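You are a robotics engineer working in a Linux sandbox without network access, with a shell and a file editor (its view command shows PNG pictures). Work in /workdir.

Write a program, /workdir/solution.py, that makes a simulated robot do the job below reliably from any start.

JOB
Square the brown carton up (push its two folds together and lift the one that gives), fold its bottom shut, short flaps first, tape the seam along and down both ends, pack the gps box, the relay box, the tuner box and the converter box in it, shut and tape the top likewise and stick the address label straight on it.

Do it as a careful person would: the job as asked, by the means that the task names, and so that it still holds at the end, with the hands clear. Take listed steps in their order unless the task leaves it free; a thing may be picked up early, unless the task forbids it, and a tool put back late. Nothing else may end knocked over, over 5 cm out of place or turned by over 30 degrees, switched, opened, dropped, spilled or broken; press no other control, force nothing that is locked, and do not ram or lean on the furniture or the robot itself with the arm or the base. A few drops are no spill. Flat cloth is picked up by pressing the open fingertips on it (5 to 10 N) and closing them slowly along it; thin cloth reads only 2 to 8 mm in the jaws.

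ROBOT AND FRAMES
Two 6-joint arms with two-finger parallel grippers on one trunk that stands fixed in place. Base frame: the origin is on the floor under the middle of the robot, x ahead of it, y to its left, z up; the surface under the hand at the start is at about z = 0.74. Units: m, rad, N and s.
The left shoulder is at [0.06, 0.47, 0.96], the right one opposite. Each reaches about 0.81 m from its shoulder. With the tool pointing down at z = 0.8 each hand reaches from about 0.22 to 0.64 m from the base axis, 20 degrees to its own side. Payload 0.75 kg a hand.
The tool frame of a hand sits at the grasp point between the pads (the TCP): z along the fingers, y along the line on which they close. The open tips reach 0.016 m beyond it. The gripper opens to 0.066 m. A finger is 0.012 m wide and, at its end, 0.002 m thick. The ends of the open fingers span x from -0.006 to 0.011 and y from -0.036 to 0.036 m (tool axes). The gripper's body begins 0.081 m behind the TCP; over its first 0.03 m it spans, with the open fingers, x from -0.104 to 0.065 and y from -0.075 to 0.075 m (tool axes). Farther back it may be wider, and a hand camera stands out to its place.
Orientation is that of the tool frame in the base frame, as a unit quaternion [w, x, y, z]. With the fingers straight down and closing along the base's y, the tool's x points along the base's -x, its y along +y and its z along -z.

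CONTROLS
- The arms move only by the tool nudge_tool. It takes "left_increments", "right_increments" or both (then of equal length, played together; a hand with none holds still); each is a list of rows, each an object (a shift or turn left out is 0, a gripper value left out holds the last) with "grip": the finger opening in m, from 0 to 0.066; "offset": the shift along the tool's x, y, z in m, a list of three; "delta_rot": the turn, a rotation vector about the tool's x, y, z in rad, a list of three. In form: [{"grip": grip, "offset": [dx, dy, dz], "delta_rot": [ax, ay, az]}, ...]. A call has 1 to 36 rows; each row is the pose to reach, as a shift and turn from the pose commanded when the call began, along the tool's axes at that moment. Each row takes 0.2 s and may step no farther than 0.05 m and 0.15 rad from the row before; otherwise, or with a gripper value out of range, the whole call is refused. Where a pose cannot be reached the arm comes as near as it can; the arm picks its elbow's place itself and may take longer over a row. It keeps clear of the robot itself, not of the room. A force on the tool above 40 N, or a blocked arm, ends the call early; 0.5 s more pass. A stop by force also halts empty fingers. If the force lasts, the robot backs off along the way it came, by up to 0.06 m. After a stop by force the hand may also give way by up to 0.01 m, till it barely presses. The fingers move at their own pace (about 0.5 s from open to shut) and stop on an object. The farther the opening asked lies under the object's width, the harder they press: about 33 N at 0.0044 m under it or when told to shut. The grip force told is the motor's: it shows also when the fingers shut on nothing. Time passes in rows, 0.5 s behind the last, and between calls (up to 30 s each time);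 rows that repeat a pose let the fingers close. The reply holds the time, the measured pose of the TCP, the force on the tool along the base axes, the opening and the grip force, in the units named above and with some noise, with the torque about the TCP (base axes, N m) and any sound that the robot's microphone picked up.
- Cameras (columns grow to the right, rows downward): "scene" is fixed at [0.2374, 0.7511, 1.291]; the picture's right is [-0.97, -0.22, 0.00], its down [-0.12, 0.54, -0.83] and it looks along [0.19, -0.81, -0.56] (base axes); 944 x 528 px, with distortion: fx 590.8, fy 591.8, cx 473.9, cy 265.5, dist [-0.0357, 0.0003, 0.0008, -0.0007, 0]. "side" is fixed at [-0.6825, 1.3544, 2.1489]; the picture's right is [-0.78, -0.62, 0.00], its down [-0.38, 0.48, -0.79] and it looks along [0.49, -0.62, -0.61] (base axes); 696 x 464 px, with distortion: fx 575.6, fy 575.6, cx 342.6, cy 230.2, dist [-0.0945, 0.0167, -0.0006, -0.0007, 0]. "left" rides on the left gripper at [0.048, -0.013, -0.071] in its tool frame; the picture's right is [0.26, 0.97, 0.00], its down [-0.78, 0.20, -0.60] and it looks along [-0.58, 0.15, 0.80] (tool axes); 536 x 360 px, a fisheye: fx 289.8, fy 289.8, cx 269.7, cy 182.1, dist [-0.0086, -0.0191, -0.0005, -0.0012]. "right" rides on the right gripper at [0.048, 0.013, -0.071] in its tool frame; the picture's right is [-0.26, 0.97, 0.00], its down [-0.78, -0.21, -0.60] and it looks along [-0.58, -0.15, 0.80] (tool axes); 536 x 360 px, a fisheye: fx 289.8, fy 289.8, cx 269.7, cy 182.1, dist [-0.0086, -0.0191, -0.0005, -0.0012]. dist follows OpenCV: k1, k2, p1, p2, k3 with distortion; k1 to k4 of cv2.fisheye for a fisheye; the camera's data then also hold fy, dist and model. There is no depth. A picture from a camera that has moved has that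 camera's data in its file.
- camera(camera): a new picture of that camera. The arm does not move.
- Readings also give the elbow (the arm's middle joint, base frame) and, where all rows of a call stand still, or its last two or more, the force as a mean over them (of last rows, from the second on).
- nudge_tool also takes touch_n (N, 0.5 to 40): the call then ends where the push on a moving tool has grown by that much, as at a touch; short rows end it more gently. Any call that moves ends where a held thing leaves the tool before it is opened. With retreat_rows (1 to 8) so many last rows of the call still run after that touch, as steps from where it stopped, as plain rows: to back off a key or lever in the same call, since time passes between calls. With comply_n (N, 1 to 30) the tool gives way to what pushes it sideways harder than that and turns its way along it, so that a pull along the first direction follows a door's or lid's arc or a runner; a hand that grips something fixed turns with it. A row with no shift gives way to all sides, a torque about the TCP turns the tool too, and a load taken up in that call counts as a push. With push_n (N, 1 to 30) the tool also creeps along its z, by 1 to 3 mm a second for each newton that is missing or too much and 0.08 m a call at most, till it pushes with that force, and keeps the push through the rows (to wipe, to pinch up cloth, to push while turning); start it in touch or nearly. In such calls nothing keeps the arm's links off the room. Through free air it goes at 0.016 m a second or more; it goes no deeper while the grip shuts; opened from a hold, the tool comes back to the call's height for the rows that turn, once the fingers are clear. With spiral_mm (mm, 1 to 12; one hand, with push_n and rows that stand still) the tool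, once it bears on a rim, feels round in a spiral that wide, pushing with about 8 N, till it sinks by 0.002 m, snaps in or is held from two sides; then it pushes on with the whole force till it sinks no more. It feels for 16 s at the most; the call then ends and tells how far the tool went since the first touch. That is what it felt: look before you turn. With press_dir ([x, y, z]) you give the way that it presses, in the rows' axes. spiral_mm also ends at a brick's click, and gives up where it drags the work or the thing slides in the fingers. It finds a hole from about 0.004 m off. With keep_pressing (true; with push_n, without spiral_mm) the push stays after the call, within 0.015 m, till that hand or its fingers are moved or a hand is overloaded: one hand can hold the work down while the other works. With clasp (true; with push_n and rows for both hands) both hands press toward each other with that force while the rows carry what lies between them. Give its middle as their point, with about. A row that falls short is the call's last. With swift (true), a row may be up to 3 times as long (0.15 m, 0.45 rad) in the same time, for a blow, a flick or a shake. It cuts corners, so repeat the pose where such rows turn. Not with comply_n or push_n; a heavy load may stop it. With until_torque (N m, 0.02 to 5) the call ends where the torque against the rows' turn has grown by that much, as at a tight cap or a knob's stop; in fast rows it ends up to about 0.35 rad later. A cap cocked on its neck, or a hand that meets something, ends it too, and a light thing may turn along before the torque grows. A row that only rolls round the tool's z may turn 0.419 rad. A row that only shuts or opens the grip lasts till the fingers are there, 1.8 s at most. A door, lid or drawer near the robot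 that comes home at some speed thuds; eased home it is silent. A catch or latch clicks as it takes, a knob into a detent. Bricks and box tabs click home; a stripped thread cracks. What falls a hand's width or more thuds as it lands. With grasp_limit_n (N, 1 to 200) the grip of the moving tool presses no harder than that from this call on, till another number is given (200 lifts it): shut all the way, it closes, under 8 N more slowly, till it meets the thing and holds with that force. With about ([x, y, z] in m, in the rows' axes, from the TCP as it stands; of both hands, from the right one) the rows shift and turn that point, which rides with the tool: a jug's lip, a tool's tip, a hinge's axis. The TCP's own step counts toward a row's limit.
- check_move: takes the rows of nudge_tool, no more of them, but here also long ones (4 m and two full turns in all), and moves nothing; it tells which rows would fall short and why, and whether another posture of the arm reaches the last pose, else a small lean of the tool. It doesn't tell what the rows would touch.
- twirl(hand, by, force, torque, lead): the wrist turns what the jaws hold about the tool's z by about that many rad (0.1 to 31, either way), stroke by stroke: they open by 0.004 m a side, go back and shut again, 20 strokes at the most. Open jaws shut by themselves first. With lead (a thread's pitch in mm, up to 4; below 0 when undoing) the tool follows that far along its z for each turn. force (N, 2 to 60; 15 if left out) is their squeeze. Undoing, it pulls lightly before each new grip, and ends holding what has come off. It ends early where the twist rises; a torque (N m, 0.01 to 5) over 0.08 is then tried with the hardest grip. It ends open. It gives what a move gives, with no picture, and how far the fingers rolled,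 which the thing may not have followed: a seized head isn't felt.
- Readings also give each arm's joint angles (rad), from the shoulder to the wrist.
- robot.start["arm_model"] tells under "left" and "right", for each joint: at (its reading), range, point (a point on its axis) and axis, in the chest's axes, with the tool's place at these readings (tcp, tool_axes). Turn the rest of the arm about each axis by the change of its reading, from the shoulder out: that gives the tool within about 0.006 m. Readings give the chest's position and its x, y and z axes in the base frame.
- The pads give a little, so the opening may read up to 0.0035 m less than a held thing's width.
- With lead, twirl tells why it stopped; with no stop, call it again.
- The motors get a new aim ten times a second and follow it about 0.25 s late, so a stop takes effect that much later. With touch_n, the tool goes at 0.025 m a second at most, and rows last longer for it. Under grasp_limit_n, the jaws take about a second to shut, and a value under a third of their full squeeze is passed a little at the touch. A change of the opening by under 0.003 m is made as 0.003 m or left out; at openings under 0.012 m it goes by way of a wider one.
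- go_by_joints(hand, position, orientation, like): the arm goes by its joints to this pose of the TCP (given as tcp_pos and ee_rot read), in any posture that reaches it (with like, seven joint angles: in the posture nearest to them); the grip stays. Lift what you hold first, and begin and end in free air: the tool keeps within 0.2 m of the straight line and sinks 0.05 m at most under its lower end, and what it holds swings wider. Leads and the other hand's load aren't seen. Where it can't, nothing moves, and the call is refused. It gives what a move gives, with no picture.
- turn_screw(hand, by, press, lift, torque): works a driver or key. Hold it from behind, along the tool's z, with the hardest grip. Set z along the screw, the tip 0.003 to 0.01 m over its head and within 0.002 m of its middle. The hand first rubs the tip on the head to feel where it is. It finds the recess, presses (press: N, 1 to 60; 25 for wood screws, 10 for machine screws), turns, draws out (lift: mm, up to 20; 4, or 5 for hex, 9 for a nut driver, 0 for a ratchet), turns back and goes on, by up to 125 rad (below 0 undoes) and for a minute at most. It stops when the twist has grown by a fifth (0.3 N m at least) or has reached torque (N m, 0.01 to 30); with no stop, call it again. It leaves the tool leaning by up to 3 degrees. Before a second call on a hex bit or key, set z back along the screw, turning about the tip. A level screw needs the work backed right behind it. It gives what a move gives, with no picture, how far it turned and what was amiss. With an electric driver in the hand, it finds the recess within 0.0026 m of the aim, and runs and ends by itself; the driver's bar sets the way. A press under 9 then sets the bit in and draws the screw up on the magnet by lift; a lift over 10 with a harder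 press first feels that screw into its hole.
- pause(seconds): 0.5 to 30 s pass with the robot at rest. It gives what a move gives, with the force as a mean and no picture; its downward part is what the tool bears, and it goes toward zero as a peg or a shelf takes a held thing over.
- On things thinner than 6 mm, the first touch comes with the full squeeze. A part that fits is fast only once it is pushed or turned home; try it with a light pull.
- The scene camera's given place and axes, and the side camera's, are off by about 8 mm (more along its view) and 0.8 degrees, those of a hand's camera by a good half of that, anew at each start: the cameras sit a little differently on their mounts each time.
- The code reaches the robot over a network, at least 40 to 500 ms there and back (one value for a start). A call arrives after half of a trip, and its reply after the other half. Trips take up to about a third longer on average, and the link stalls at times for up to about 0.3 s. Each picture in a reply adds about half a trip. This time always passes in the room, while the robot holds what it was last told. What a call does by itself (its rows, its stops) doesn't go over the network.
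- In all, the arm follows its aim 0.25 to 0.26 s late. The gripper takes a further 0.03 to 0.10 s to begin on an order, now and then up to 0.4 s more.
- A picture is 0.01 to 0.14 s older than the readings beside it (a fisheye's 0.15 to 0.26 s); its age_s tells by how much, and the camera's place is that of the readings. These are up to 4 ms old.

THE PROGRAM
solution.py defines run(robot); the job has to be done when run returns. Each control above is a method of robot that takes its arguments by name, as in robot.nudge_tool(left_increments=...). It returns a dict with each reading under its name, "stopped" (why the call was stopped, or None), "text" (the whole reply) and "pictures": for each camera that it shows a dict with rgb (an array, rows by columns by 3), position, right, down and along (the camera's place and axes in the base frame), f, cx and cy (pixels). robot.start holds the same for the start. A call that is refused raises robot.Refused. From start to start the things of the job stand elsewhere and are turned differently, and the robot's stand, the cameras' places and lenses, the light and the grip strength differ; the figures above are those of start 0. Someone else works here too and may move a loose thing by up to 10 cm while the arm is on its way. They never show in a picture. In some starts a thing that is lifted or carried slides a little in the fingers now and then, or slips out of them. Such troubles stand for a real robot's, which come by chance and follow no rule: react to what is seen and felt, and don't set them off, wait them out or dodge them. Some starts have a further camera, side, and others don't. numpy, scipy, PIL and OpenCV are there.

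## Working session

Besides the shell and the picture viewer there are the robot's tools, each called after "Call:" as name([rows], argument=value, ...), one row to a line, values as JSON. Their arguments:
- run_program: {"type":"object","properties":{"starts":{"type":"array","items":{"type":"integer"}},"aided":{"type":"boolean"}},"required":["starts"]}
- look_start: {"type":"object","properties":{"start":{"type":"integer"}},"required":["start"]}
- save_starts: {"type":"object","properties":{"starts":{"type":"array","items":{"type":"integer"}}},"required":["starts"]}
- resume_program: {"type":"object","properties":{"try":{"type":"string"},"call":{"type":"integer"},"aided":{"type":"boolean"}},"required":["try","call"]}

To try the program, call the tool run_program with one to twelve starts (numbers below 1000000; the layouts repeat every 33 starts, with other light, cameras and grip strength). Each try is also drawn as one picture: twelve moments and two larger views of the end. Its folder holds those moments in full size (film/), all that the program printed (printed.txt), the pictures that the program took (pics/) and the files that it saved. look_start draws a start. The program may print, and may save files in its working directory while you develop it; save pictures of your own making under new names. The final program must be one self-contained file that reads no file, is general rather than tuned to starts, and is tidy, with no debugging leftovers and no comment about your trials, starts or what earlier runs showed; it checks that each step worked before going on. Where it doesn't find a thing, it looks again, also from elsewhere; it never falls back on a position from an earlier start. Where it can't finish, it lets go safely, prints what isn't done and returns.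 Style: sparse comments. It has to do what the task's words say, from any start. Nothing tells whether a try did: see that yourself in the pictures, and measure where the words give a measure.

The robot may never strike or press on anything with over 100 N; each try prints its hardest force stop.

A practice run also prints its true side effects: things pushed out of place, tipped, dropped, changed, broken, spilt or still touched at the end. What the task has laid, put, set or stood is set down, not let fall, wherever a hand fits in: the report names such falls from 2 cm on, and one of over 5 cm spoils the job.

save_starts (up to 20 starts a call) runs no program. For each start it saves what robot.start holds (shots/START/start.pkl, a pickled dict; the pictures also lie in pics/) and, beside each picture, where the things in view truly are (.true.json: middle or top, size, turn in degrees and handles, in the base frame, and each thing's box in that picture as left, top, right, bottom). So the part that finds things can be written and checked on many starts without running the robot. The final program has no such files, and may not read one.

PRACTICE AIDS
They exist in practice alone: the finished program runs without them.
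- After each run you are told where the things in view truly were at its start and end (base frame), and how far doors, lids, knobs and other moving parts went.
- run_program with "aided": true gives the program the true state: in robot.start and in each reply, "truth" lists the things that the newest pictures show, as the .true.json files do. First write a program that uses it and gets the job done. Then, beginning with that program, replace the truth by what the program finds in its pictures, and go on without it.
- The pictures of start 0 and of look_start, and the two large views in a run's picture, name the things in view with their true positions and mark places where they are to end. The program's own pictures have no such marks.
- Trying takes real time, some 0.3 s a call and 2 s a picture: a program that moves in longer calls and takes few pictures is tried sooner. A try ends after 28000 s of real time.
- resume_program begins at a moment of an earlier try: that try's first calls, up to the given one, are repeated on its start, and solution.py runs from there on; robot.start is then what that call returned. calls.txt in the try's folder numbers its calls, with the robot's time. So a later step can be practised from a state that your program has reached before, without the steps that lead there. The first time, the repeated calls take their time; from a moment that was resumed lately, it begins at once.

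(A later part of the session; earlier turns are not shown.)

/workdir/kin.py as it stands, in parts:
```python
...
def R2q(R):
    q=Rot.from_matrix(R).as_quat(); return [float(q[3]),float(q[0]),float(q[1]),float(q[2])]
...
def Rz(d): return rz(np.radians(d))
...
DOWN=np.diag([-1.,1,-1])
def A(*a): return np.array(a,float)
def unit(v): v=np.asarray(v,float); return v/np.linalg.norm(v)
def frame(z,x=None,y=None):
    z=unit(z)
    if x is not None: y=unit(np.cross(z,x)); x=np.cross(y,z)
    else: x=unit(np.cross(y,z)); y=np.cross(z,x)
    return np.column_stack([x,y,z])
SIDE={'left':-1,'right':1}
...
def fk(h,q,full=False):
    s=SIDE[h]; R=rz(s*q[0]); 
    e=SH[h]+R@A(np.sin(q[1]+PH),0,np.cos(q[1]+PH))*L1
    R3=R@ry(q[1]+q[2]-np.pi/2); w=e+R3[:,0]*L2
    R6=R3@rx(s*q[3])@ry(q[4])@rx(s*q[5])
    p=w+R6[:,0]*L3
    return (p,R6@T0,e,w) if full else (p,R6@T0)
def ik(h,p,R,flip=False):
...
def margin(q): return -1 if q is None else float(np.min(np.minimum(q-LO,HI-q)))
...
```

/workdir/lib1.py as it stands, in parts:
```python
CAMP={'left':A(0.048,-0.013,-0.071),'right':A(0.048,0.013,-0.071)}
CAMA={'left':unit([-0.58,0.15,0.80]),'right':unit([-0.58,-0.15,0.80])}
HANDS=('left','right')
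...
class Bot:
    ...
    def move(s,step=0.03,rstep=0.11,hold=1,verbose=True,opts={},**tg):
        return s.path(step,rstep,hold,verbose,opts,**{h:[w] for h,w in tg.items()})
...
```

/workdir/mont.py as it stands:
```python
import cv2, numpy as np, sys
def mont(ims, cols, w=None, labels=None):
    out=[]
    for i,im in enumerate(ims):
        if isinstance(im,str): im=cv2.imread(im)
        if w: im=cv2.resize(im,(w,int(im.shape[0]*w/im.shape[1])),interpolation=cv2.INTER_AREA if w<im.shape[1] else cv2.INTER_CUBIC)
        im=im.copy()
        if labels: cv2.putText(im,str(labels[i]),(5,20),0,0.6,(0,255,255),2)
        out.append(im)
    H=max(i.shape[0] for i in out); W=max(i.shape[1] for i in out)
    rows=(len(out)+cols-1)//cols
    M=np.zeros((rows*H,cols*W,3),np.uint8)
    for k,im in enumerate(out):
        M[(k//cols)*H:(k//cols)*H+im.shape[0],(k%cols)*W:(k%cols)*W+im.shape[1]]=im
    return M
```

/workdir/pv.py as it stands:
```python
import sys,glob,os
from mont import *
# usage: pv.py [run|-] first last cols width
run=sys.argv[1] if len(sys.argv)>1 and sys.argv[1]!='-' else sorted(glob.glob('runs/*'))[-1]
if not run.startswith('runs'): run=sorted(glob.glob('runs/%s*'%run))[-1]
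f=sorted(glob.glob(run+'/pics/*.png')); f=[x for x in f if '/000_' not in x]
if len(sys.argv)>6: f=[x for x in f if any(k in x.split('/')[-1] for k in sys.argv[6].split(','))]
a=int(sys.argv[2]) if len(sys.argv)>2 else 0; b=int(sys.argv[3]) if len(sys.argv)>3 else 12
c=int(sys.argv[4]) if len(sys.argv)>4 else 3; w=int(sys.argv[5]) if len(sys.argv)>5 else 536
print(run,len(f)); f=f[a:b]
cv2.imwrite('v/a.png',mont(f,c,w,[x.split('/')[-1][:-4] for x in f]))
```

View /workdir/v/a1.png

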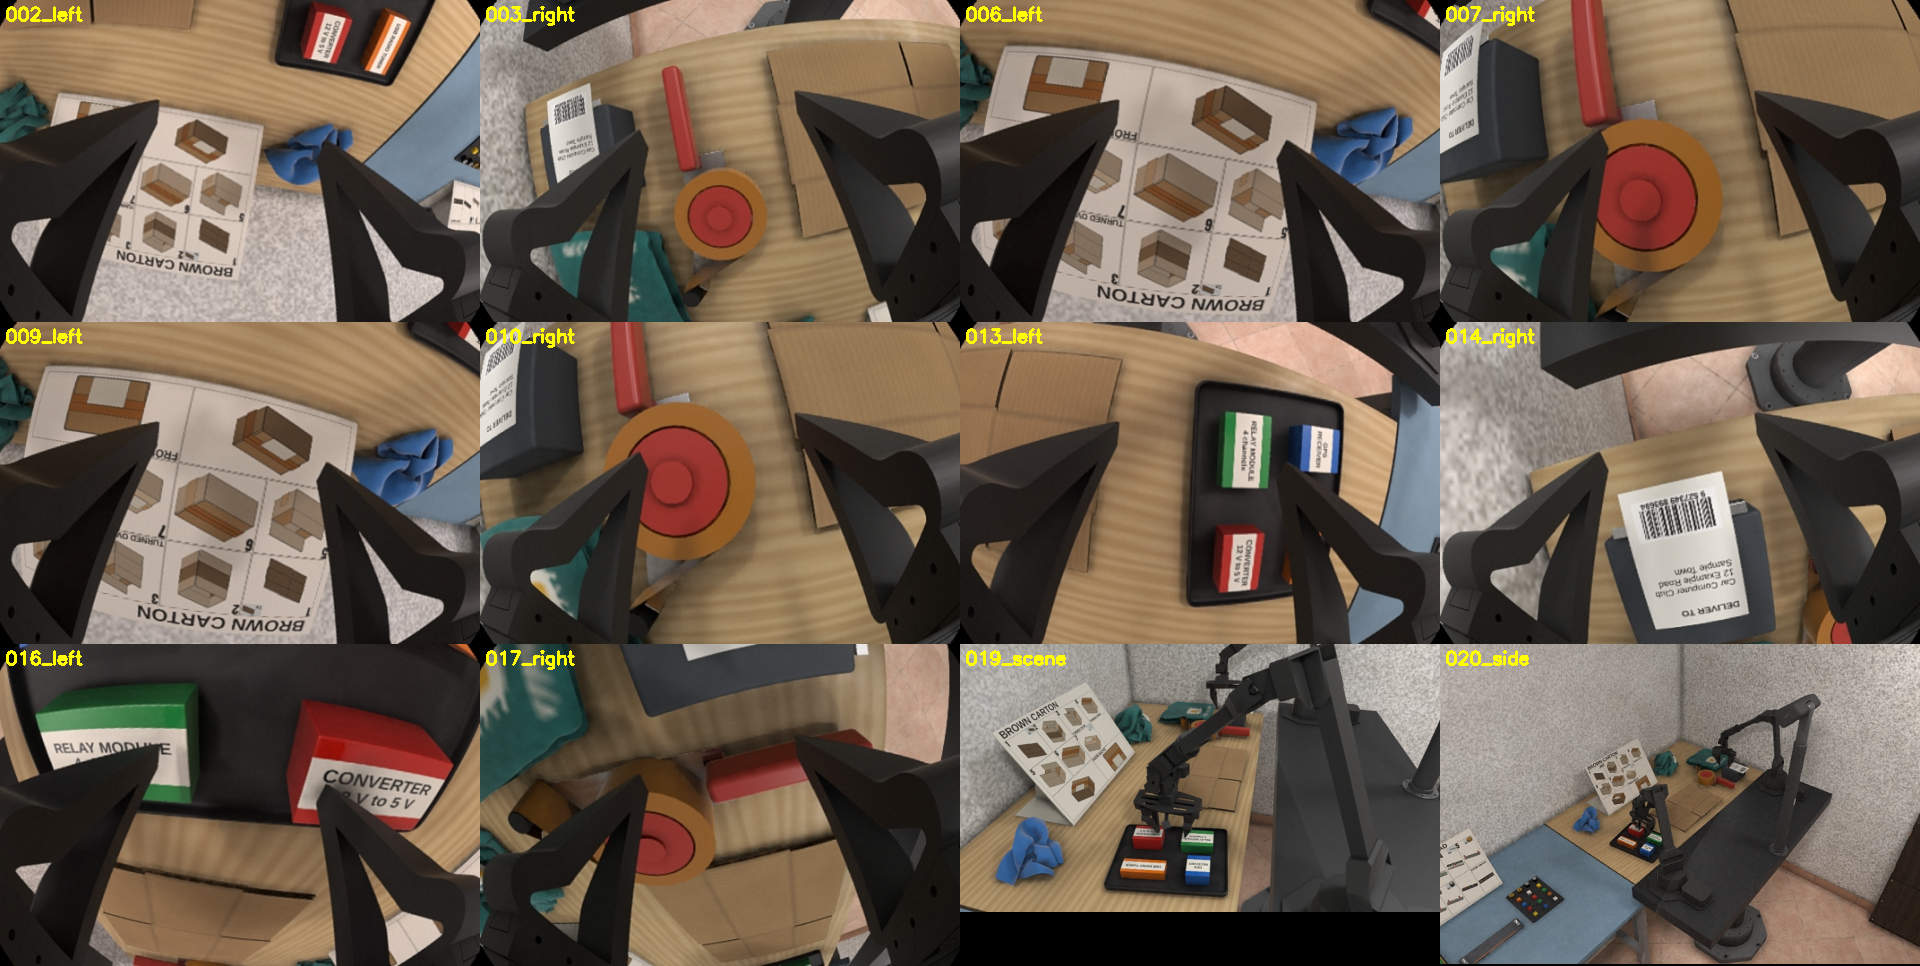

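```bash
cd /workdir; cat > e3.py <<'EOF'
def poses(h,n,seed):
    rng=np.random.default_rng(seed); s=SIDE[h]; out=[]
    while len(out)<n:
        frm=A(rng.uniform(0.25,0.55),-s*rng.uniform(-0.05,0.4),rng.uniform(0.98,1.15))
        tgt=A(rng.uniform(0.35,0.7),rng.uniform(-0.2,0.2),0.76)
        a=unit(tgt-frm)
        M=frame(a,y=np.cross(a,[0.01,0,1]))@Rz(rng.uniform(0,360))@frame(CAMA[h],y=A(0,1,0)).T
        p=frm-M@CAMP[h]; q=ik(h,p,M)
        if margin(q)>0.12 and p[2]>0.93 and abs(q[3])<2.2 and 0.22<p[0]<0.55 and -s*p[1]>-0.08 and fk(h,q,1)[3][2]>0.93: out.append(q)
    o=[out.pop()]
    while out:
        i=int(np.argmin([np.abs(q-o[-1]).max() for q in out])); o.append(out.pop(i))
    return o
def j7(q): return [float(v) for v in (q[0],q[1],0,q[2],q[3],q[4],q[5])]
@safe
def run(robot):
    import pickle
    b=Bot(robot); D=[]
    park={h:(A(0.30,-SIDE[h]*0.47,1.05),DOWN) for h in HANDS}
    b.move(**park)
    for h in HANDS:
        for q in poses(h,22,1 if h=='left' else 2):
            p,R=fk(h,q)
            try: r=robot.go_by_joints(hand=h,position=p.tolist(),orientation=R2q(R),like=j7(q))
            except robot.Refused as e: print('refused',e); continue
            r=robot.pause(seconds=0.5)
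            c=robot.camera(camera=h)
            D.append((h,{k:v for k,v in r.items() if k not in('text','pictures')},c['pictures'][h],c.get('truth'),q))
        p,R=park[h]; robot.go_by_joints(hand=h,position=p.tolist(),orientation=R2q(R),like=j7(ik(h,p,R)))
    print(r['t'])
    pickle.dump(D,open('calib.pkl','wb'))
EOF
./mk e3.py
```

```text
(no output)
```

Call:
run_program(starts=[0,34,68], aided=true)

```text
start 0: the program ran to its end; ended at 159 s after 137 calls; force stops 0; side effects: none; picture: runs/026_start0/film.png
truly, at the start (base frame, m): brown carton middle [0.408, -0.013, 0.742], turned -90.0 degrees; gps box middle [0.335, 0.333, 0.76], turned -81.0 degrees; brown carton inside top [0.363, -0.013, 0.818], turned -90.0 degrees; relay box middle [0.357, 0.245, 0.757], turned -81.0 degrees; tuner box middle [0.456, 0.355, 0.756], turned -81.0 degrees; converter box middle [0.477, 0.264, 0.762], turned -81.0 degrees; address label middle [0.342, -0.528, 0.815], turned -90.0 degrees; black order tray middle [0.409, 0.299, 0.747], turned -81.0 degrees; brown carton front bottom flap middle [0.319, -0.013, 0.742], turned to 0.0 degrees (shut 90.0, open 0.0); brown carton left wall middle [0.408, 0.022, 0.748], turned to 2.0 degrees (shut 90.0, open 0.0); brown carton left bottom flap middle [0.323, 0.022, 0.748], turned to 0.0 degrees (shut 90.0, open 0.0); brown carton back bottom flap middle [0.319, -0.163, 0.751], turned to 0.0 degrees (shut 90.0, open 0.0); brown carton left top flap middle [0.493, 0.022, 0.748], turned to 0.0 degrees (shut 90.0, open 0.0); brown carton back wall middle [0.408, -0.163, 0.751], turned to 178.0 degrees (shut 90.0, open 0.0); brown carton front top flap middle [0.497, -0.013, 0.742], turned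 to 0.0 degrees (shut 90.0, open 0.0); brown carton back top flap middle [0.497, -0.163, 0.751], turned to 0.0 degrees (shut 90.0, open 0.0)
truly, at the end (base frame, m): brown carton middle [0.408, -0.013, 0.742], turned -90.0 degrees; gps box middle [0.335, 0.333, 0.76], turned -81.0 degrees; brown carton inside top [0.363, -0.013, 0.818], turned -90.0 degrees; relay box middle [0.357, 0.245, 0.757], turned -81.0 degrees; tuner box middle [0.456, 0.355, 0.756], turned -81.0 degrees; converter box middle [0.477, 0.264, 0.762], turned -81.0 degrees; address label middle [0.342, -0.528, 0.815], turned -90.0 degrees; label feeder middle [0.368, -0.528, 0.777], turned -90.0 degrees; red tape gun middle [0.438, -0.378, 0.769], turned 0.0 degrees; black order tray middle [0.409, 0.299, 0.747], turned -81.0 degrees; brown carton right bottom flap middle [0.323, -0.198, 0.744], turned to -0.0 degrees (shut 90.0, open 0.0); folded teal t-shirt middle [0.593, -0.561, 0.771], turned -89.0 degrees; brown carton right wall middle [0.408, -0.198, 0.744], turned to 2.0 degrees (shut 90.0, open 0.0); brown carton back bottom flap middle [0.319, -0.163, 0.751], turned to 0.0 degrees (shut 90.0, open 0.0); folded teal t-shirt middle [0.601, -0.556, 0.75], turned -91.0 degrees; brown carton back wall middle [0.408, -0.163, 0.751], turned to 178.0 degrees (shut 90.0, open 0.0)
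truly, parts that move: brown carton front bottom flap turns from 90 (shut) to 0 (open) degrees: 0 at the start, 0 to 0 on the way, 0 at the end; brown carton left wall turns from 90 (shut) to 0 (open) degrees: 2 at the start, 2 to 2 on the way, 2 at the end; brown carton left bottom flap turns from 90 (shut) to 0 (open) degrees: 0 at the start, 0 to 0 on the way, 0 at the end; brown carton back bottom flap turns from 90 (shut) to 0 (open) degrees: 0 at the start, 0 to 0 on the way, 0 at the end; brown carton left top flap turns from 90 (shut) to 0 (open) degrees: 0 at the start, 0 to 0 on the way, 0 at the end; brown carton back wall turns from 90 (shut) to 0 (open) degrees: 178 at the start, 178 to 178 on the way, 178 at the end; brown carton front top flap turns from 90 (shut) to 0 (open) degrees: 0 at the start, 0 to 0 on the way, 0 at the end; brown carton back top flap turns from 90 (shut) to 0 (open) degrees: 0 at the start, 0 to 0 on the way, 0 at the end
  l t 5.6 p [0.2984 0.4699 1.0524] err [-1.6 -0.1  2.4] rerr [ 0.1 -0.3 -0.1] F [3.6, 0.0, 1.3] w 0.0659
  r t 5.6 p [ 0.2992 -0.4691  1.0532] err [-0.8  0.9  3.2] rerr [-0.2 -0.5  0.1] F [1.8, 0.4, 1.3] w 0.0659
156.2

start 34: the program ran to its end; ended at 134 s after 137 calls; force stops 0; side effects: none; picture: runs/026_start34/film.png
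truly, at the start (base frame, m): brown carton middle [0.462, 0.041, 0.742], turned -86.0 degrees; gps box middle [0.508, 0.296, 0.76], turned 106.0 degrees; brown carton inside top [0.418, 0.038, 0.818], turned -86.0 degrees; relay box middle [0.475, 0.381, 0.757], turned 106.0 degrees; tuner box middle [0.39, 0.26, 0.756], turned 106.0 degrees; converter box middle [0.358, 0.347, 0.762], turned 106.0 degrees; address label middle [0.334, -0.519, 0.815], turned -104.0 degrees; brown carton back bottom flap middle [0.385, -0.115, 0.751], turned to 0.0 degrees (shut 90.0, open 0.0); brown carton front bottom flap middle [0.373, 0.034, 0.742], turned to 0.0 degrees (shut 90.0, open 0.0); brown carton left bottom flap middle [0.375, 0.07, 0.748], turned to 0.0 degrees (shut 90.0, open 0.0); brown carton right bottom flap middle [0.392, -0.15, 0.744], turned to -0.0 degrees (shut 90.0, open 0.0); black order tray middle [0.43, 0.321, 0.747], turned 106.0 degrees; brown carton back wall middle [0.474, -0.108, 0.751], turned to 178.0 degrees (shut 90.0, open 0.0); brown carton left wall middle [0.459, 0.076, 0.748], turned to 2.0 degrees (shut 90.0, open 0.0); brown carton left top flap middle [0.544, 0.083, 0.748], turned to 0.0 degrees (shut 90.0, open 0.0); brown carton back top flap middle [0.562, -0.101, 0.751], turned to 0.0 degrees (shut 90.0, open 0.0)
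truly, at the end (base frame, m): brown carton middle [0.462, 0.041, 0.742], turned -86.0 degrees; gps box middle [0.508, 0.296, 0.76], turned 106.0 degrees; brown carton inside top [0.418, 0.038, 0.818], turned -86.0 degrees; relay box middle [0.475, 0.381, 0.757], turned 106.0 degrees; tuner box middle [0.39, 0.26, 0.756], turned 106.0 degrees; converter box middle [0.358, 0.347, 0.762], turned 106.0 degrees; address label middle [0.334, -0.519, 0.815], turned -104.0 degrees; label feeder middle [0.36, -0.526, 0.777], turned -104.0 degrees; red tape gun middle [0.431, -0.304, 0.769], turned -2.0 degrees; black order tray middle [0.43, 0.321, 0.747], turned 106.0 degrees; folded teal t-shirt middle [0.593, -0.511, 0.771], turned -89.0 degrees; folded teal t-shirt middle [0.601, -0.506, 0.75], turned -91.0 degrees; brown carton right bottom flap middle [0.392, -0.15, 0.744], turned to -0.0 degrees (shut 90.0, open 0.0)
truly, parts that move: brown carton back bottom flap turns from 90 (shut) to 0 (open) degrees: 0 at the start, 0 to 0 on the way, 0 at the end; brown carton front bottom flap turns from 90 (shut) to 0 (open) degrees: 0 at the start, 0 to 0 on the way, 0 at the end; brown carton left bottom flap turns from 90 (shut) to 0 (open) degrees: 0 at the start, 0 to 0 on the way, 0 at the end; brown carton right bottom flap turns from 90 (shut) to 0 (open) degrees: -0 at the start, -0 to -0 on the way, -0 at the end; brown carton back wall turns from 90 (shut) to 0 (open) degrees: 178 at the start, 178 to 178 on the way, 178 at the end; brown carton left wall turns from 90 (shut) to 0 (open) degrees: 2 at the start, 2 to 2 on the way, 2 at the end; brown carton left top flap turns from 90 (shut) to 0 (open) degrees: 0 at the start, 0 to 0 on the way, 0 at the end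; brown carton back top flap turns from 90 (shut) to 0 (open) degrees: 0 at the start, 0 to 0 on the way, 0 at the end
  l t 5.4 p [0.2989 0.4696 1.0534] err [-1.1 -0.4  3.4] rerr [ 0.  -0.5 -0.1] F [3.2, -0.5, 2.1] w 0.066
  r t 5.4 p [ 0.3002 -0.4694  1.054 ] err [0.2 0.6 4. ] rerr [-0.  -0.5  0.2] F [3.1, 0.6, -0.3] w 0.066
131.4

start 68: the program ran to its end; ended at 137 s after 137 calls; force stops 0; side effects: none; picture: runs/026_start68/film.png
truly, at the start (base frame, m): brown carton middle [0.441, -0.091, 0.742], turned -72.0 degrees; gps box middle [0.408, 0.262, 0.76], turned -94.0 degrees; brown carton inside top [0.399, -0.105, 0.818], turned -72.0 degrees; relay box middle [0.41, 0.172, 0.757], turned -94.0 degrees; tuner box middle [0.531, 0.257, 0.756], turned -94.0 degrees; converter box middle [0.532, 0.164, 0.762], turned -94.0 degrees; address label middle [0.356, -0.589, 0.815], turned -78.0 degrees; brown carton back bottom flap middle [0.402, -0.261, 0.751], turned to 0.0 degrees (shut 90.0, open 0.0); brown carton front bottom flap middle [0.357, -0.118, 0.742], turned to 0.0 degrees (shut 90.0, open 0.0); brown carton left bottom flap middle [0.35, -0.084, 0.748], turned to 0.0 degrees (shut 90.0, open 0.0); brown carton back wall middle [0.487, -0.234, 0.751], turned to 178.0 degrees (shut 90.0, open 0.0); brown carton left wall middle [0.431, -0.058, 0.748], turned to 2.0 degrees (shut 90.0, open 0.0); brown carton back top flap middle [0.572, -0.207, 0.751], turned to 0.0 degrees (shut 90.0, open 0.0); brown carton front top flap middle [0.526, -0.064, 0.742], turned to 0.0 degrees (shut 90.0, open 0.0); brown carton left top flap middle [0.512, -0.032, 0.748], turned to 0.0 degrees (shut 90.0, open 0.0); brown carton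 right top flap middle [0.579, -0.242, 0.744], turned to -0.0 degrees (shut 90.0, open 0.0)
truly, at the end (base frame, m): brown carton middle [0.441, -0.091, 0.742], turned -72.0 degrees; gps box middle [0.408, 0.262, 0.76], turned -94.0 degrees; brown carton inside top [0.399, -0.105, 0.818], turned -72.0 degrees; relay box middle [0.41, 0.172, 0.757], turned -94.0 degrees; tuner box middle [0.531, 0.257, 0.756], turned -94.0 degrees; converter box middle [0.532, 0.164, 0.762], turned -94.0 degrees; address label middle [0.356, -0.589, 0.815], turned -78.0 degrees; label feeder middle [0.381, -0.584, 0.777], turned -78.0 degrees; brown carton back bottom flap middle [0.402, -0.261, 0.751], turned to 0.0 degrees (shut 90.0, open 0.0); red tape gun middle [0.543, -0.409, 0.769], turned -6.0 degrees; brown carton back wall middle [0.487, -0.234, 0.751], turned to 178.0 degrees (shut 90.0, open 0.0); black order tray middle [0.473, 0.213, 0.747], turned -94.0 degrees
truly, parts that move: brown carton back bottom flap turns from 90 (shut) to 0 (open) degrees: 0 at the start, 0 to 0 on the way, 0 at the end; brown carton front bottom flap turns from 90 (shut) to 0 (open) degrees: 0 at the start, 0 to 0 on the way, 0 at the end; brown carton left bottom flap turns from 90 (shut) to 0 (open) degrees: 0 at the start, 0 to 0 on the way, 0 at the end; brown carton back wall turns from 90 (shut) to 0 (open) degrees: 178 at the start, 178 to 178 on the way, 178 at the end; brown carton left wall turns from 90 (shut) to 0 (open) degrees: 2 at the start, 2 to 2 on the way, 2 at the end; brown carton back top flap turns from 90 (shut) to 0 (open) degrees: 0 at the start, 0 to 0 on the way, 0 at the end; brown carton front top flap turns from 90 (shut) to 0 (open) degrees: 0 at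 the start, 0 to 0 on the way, 0 at the end; brown carton left top flap turns from 90 (shut) to 0 (open) degrees: 0 at the start, 0 to 0 on the way, 0 at the end
  l t 5.0 p [0.2982 0.4694 1.0538] err [-1.8 -0.6  3.8] rerr [ 0.  -0.2 -0.1] F [4.1, 0.0, 1.5] w 0.066
  r t 5.0 p [ 0.2984 -0.4693  1.0539] err [-1.6  0.7  3.9] rerr [-0.  -0.6 -0.1] F [2.9, 0.2, 2.0] w 0.066
134.3
```

```bash
cd /workdir; ls -la --time-style=full-iso runs/02[6-9]*/ | head -40
```

```text
runs/026_start0/:
total 26724
drwxr-xr-x  4 agent agent     4096 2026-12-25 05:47:23.417468190 +0000 .
drwxr-xr-x 29 agent agent     4096 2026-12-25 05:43:36.801458632 +0000 ..
-rw-r--r--  1 agent agent 25800916 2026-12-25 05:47:12.821467743 +0000 calib.pkl
-rw-r--r--  1 agent agent     2651 1970-01-01 00:00:00.000000000 +0000 calls.txt
drwxr-xr-x  2 agent agent     4096 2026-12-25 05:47:23.361468188 +0000 film
-rw-r--r--  1 agent agent  1516271 1970-01-01 00:00:00.000000000 +0000 film.png
-rw-r--r--  1 agent agent     2078 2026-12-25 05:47:12.830029722 +0000 log.pkl
drwxr-xr-x  2 agent agent     4096 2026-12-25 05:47:10.674182370 +0000 pics
-rw-r--r--  1 agent agent      219 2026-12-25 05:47:12.802961372 +0000 printed.txt
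-rw-r--r--  1 agent agent    11531 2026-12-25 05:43:33.773472870 +0000 solution.py

runs/026_start34/:
total 26784
drwxr-xr-x  4 agent agent     4096 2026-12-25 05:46:53.573466931 +0000 .
drwxr-xr-x 29 agent agent     4096 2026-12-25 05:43:36.801458632 +0000 ..
-rw-r--r--  1 agent agent 25799261 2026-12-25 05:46:41.101466405 +0000 calib.pkl
-rw-r--r--  1 agent agent     2632 1970-01-01 00:00:00.000000000 +0000 calls.txt
drwxr-xr-x  2 agent agent     4096 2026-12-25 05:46:53.521466929 +0000 film
-rw-r--r--  1 agent agent  1581805 1970-01-01 00:00:00.000000000 +0000 film.png
-rw-r--r--  1 agent agent     2078 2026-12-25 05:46:41.108865953 +0000 log.pkl
drwxr-xr-x  2 agent agent     4096 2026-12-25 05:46:38.364550360 +0000 pics
-rw-r--r--  1 agent agent      216 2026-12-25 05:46:41.073466404 +0000 printed.txt
-rw-r--r--  1 agent agent    11531 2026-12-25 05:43:27.647543209 +0000 solution.py

runs/026_start68/:
total 26808
drwxr-xr-x  4 agent agent     4096 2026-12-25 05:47:16.149467884 +0000 .
drwxr-xr-x 29 agent agent     4096 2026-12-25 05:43:36.801458632 +0000 ..
-rw-r--r--  1 agent agent 25800094 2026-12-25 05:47:04.233467381 +0000 calib.pkl
-rw-r--r--  1 agent agent     2633 1970-01-01 00:00:00.000000000 +0000 calls.txt
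drwxr-xr-x  2 agent agent     4096 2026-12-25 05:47:16.089467881 +0000 film
-rw-r--r--  1 agent agent  1606040 1970-01-01 00:00:00.000000000 +0000 film.png
-rw-r--r--  1 agent agent     2078 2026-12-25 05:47:04.241622019 +0000 log.pkl
drwxr-xr-x  2 agent agent     4096 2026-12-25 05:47:02.512281992 +0000 pics
-rw-r--r--  1 agent agent      217 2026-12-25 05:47:04.217467380 +0000 printed.txt
-rw-r--r--  1 agent agent    11531 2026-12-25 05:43:36.805125189 +0000 solution.py
```

```bash
cd /workdir; python3 pv.py runs/026_start34 0 44 8 240
```

```text
runs/026_start34 44
```

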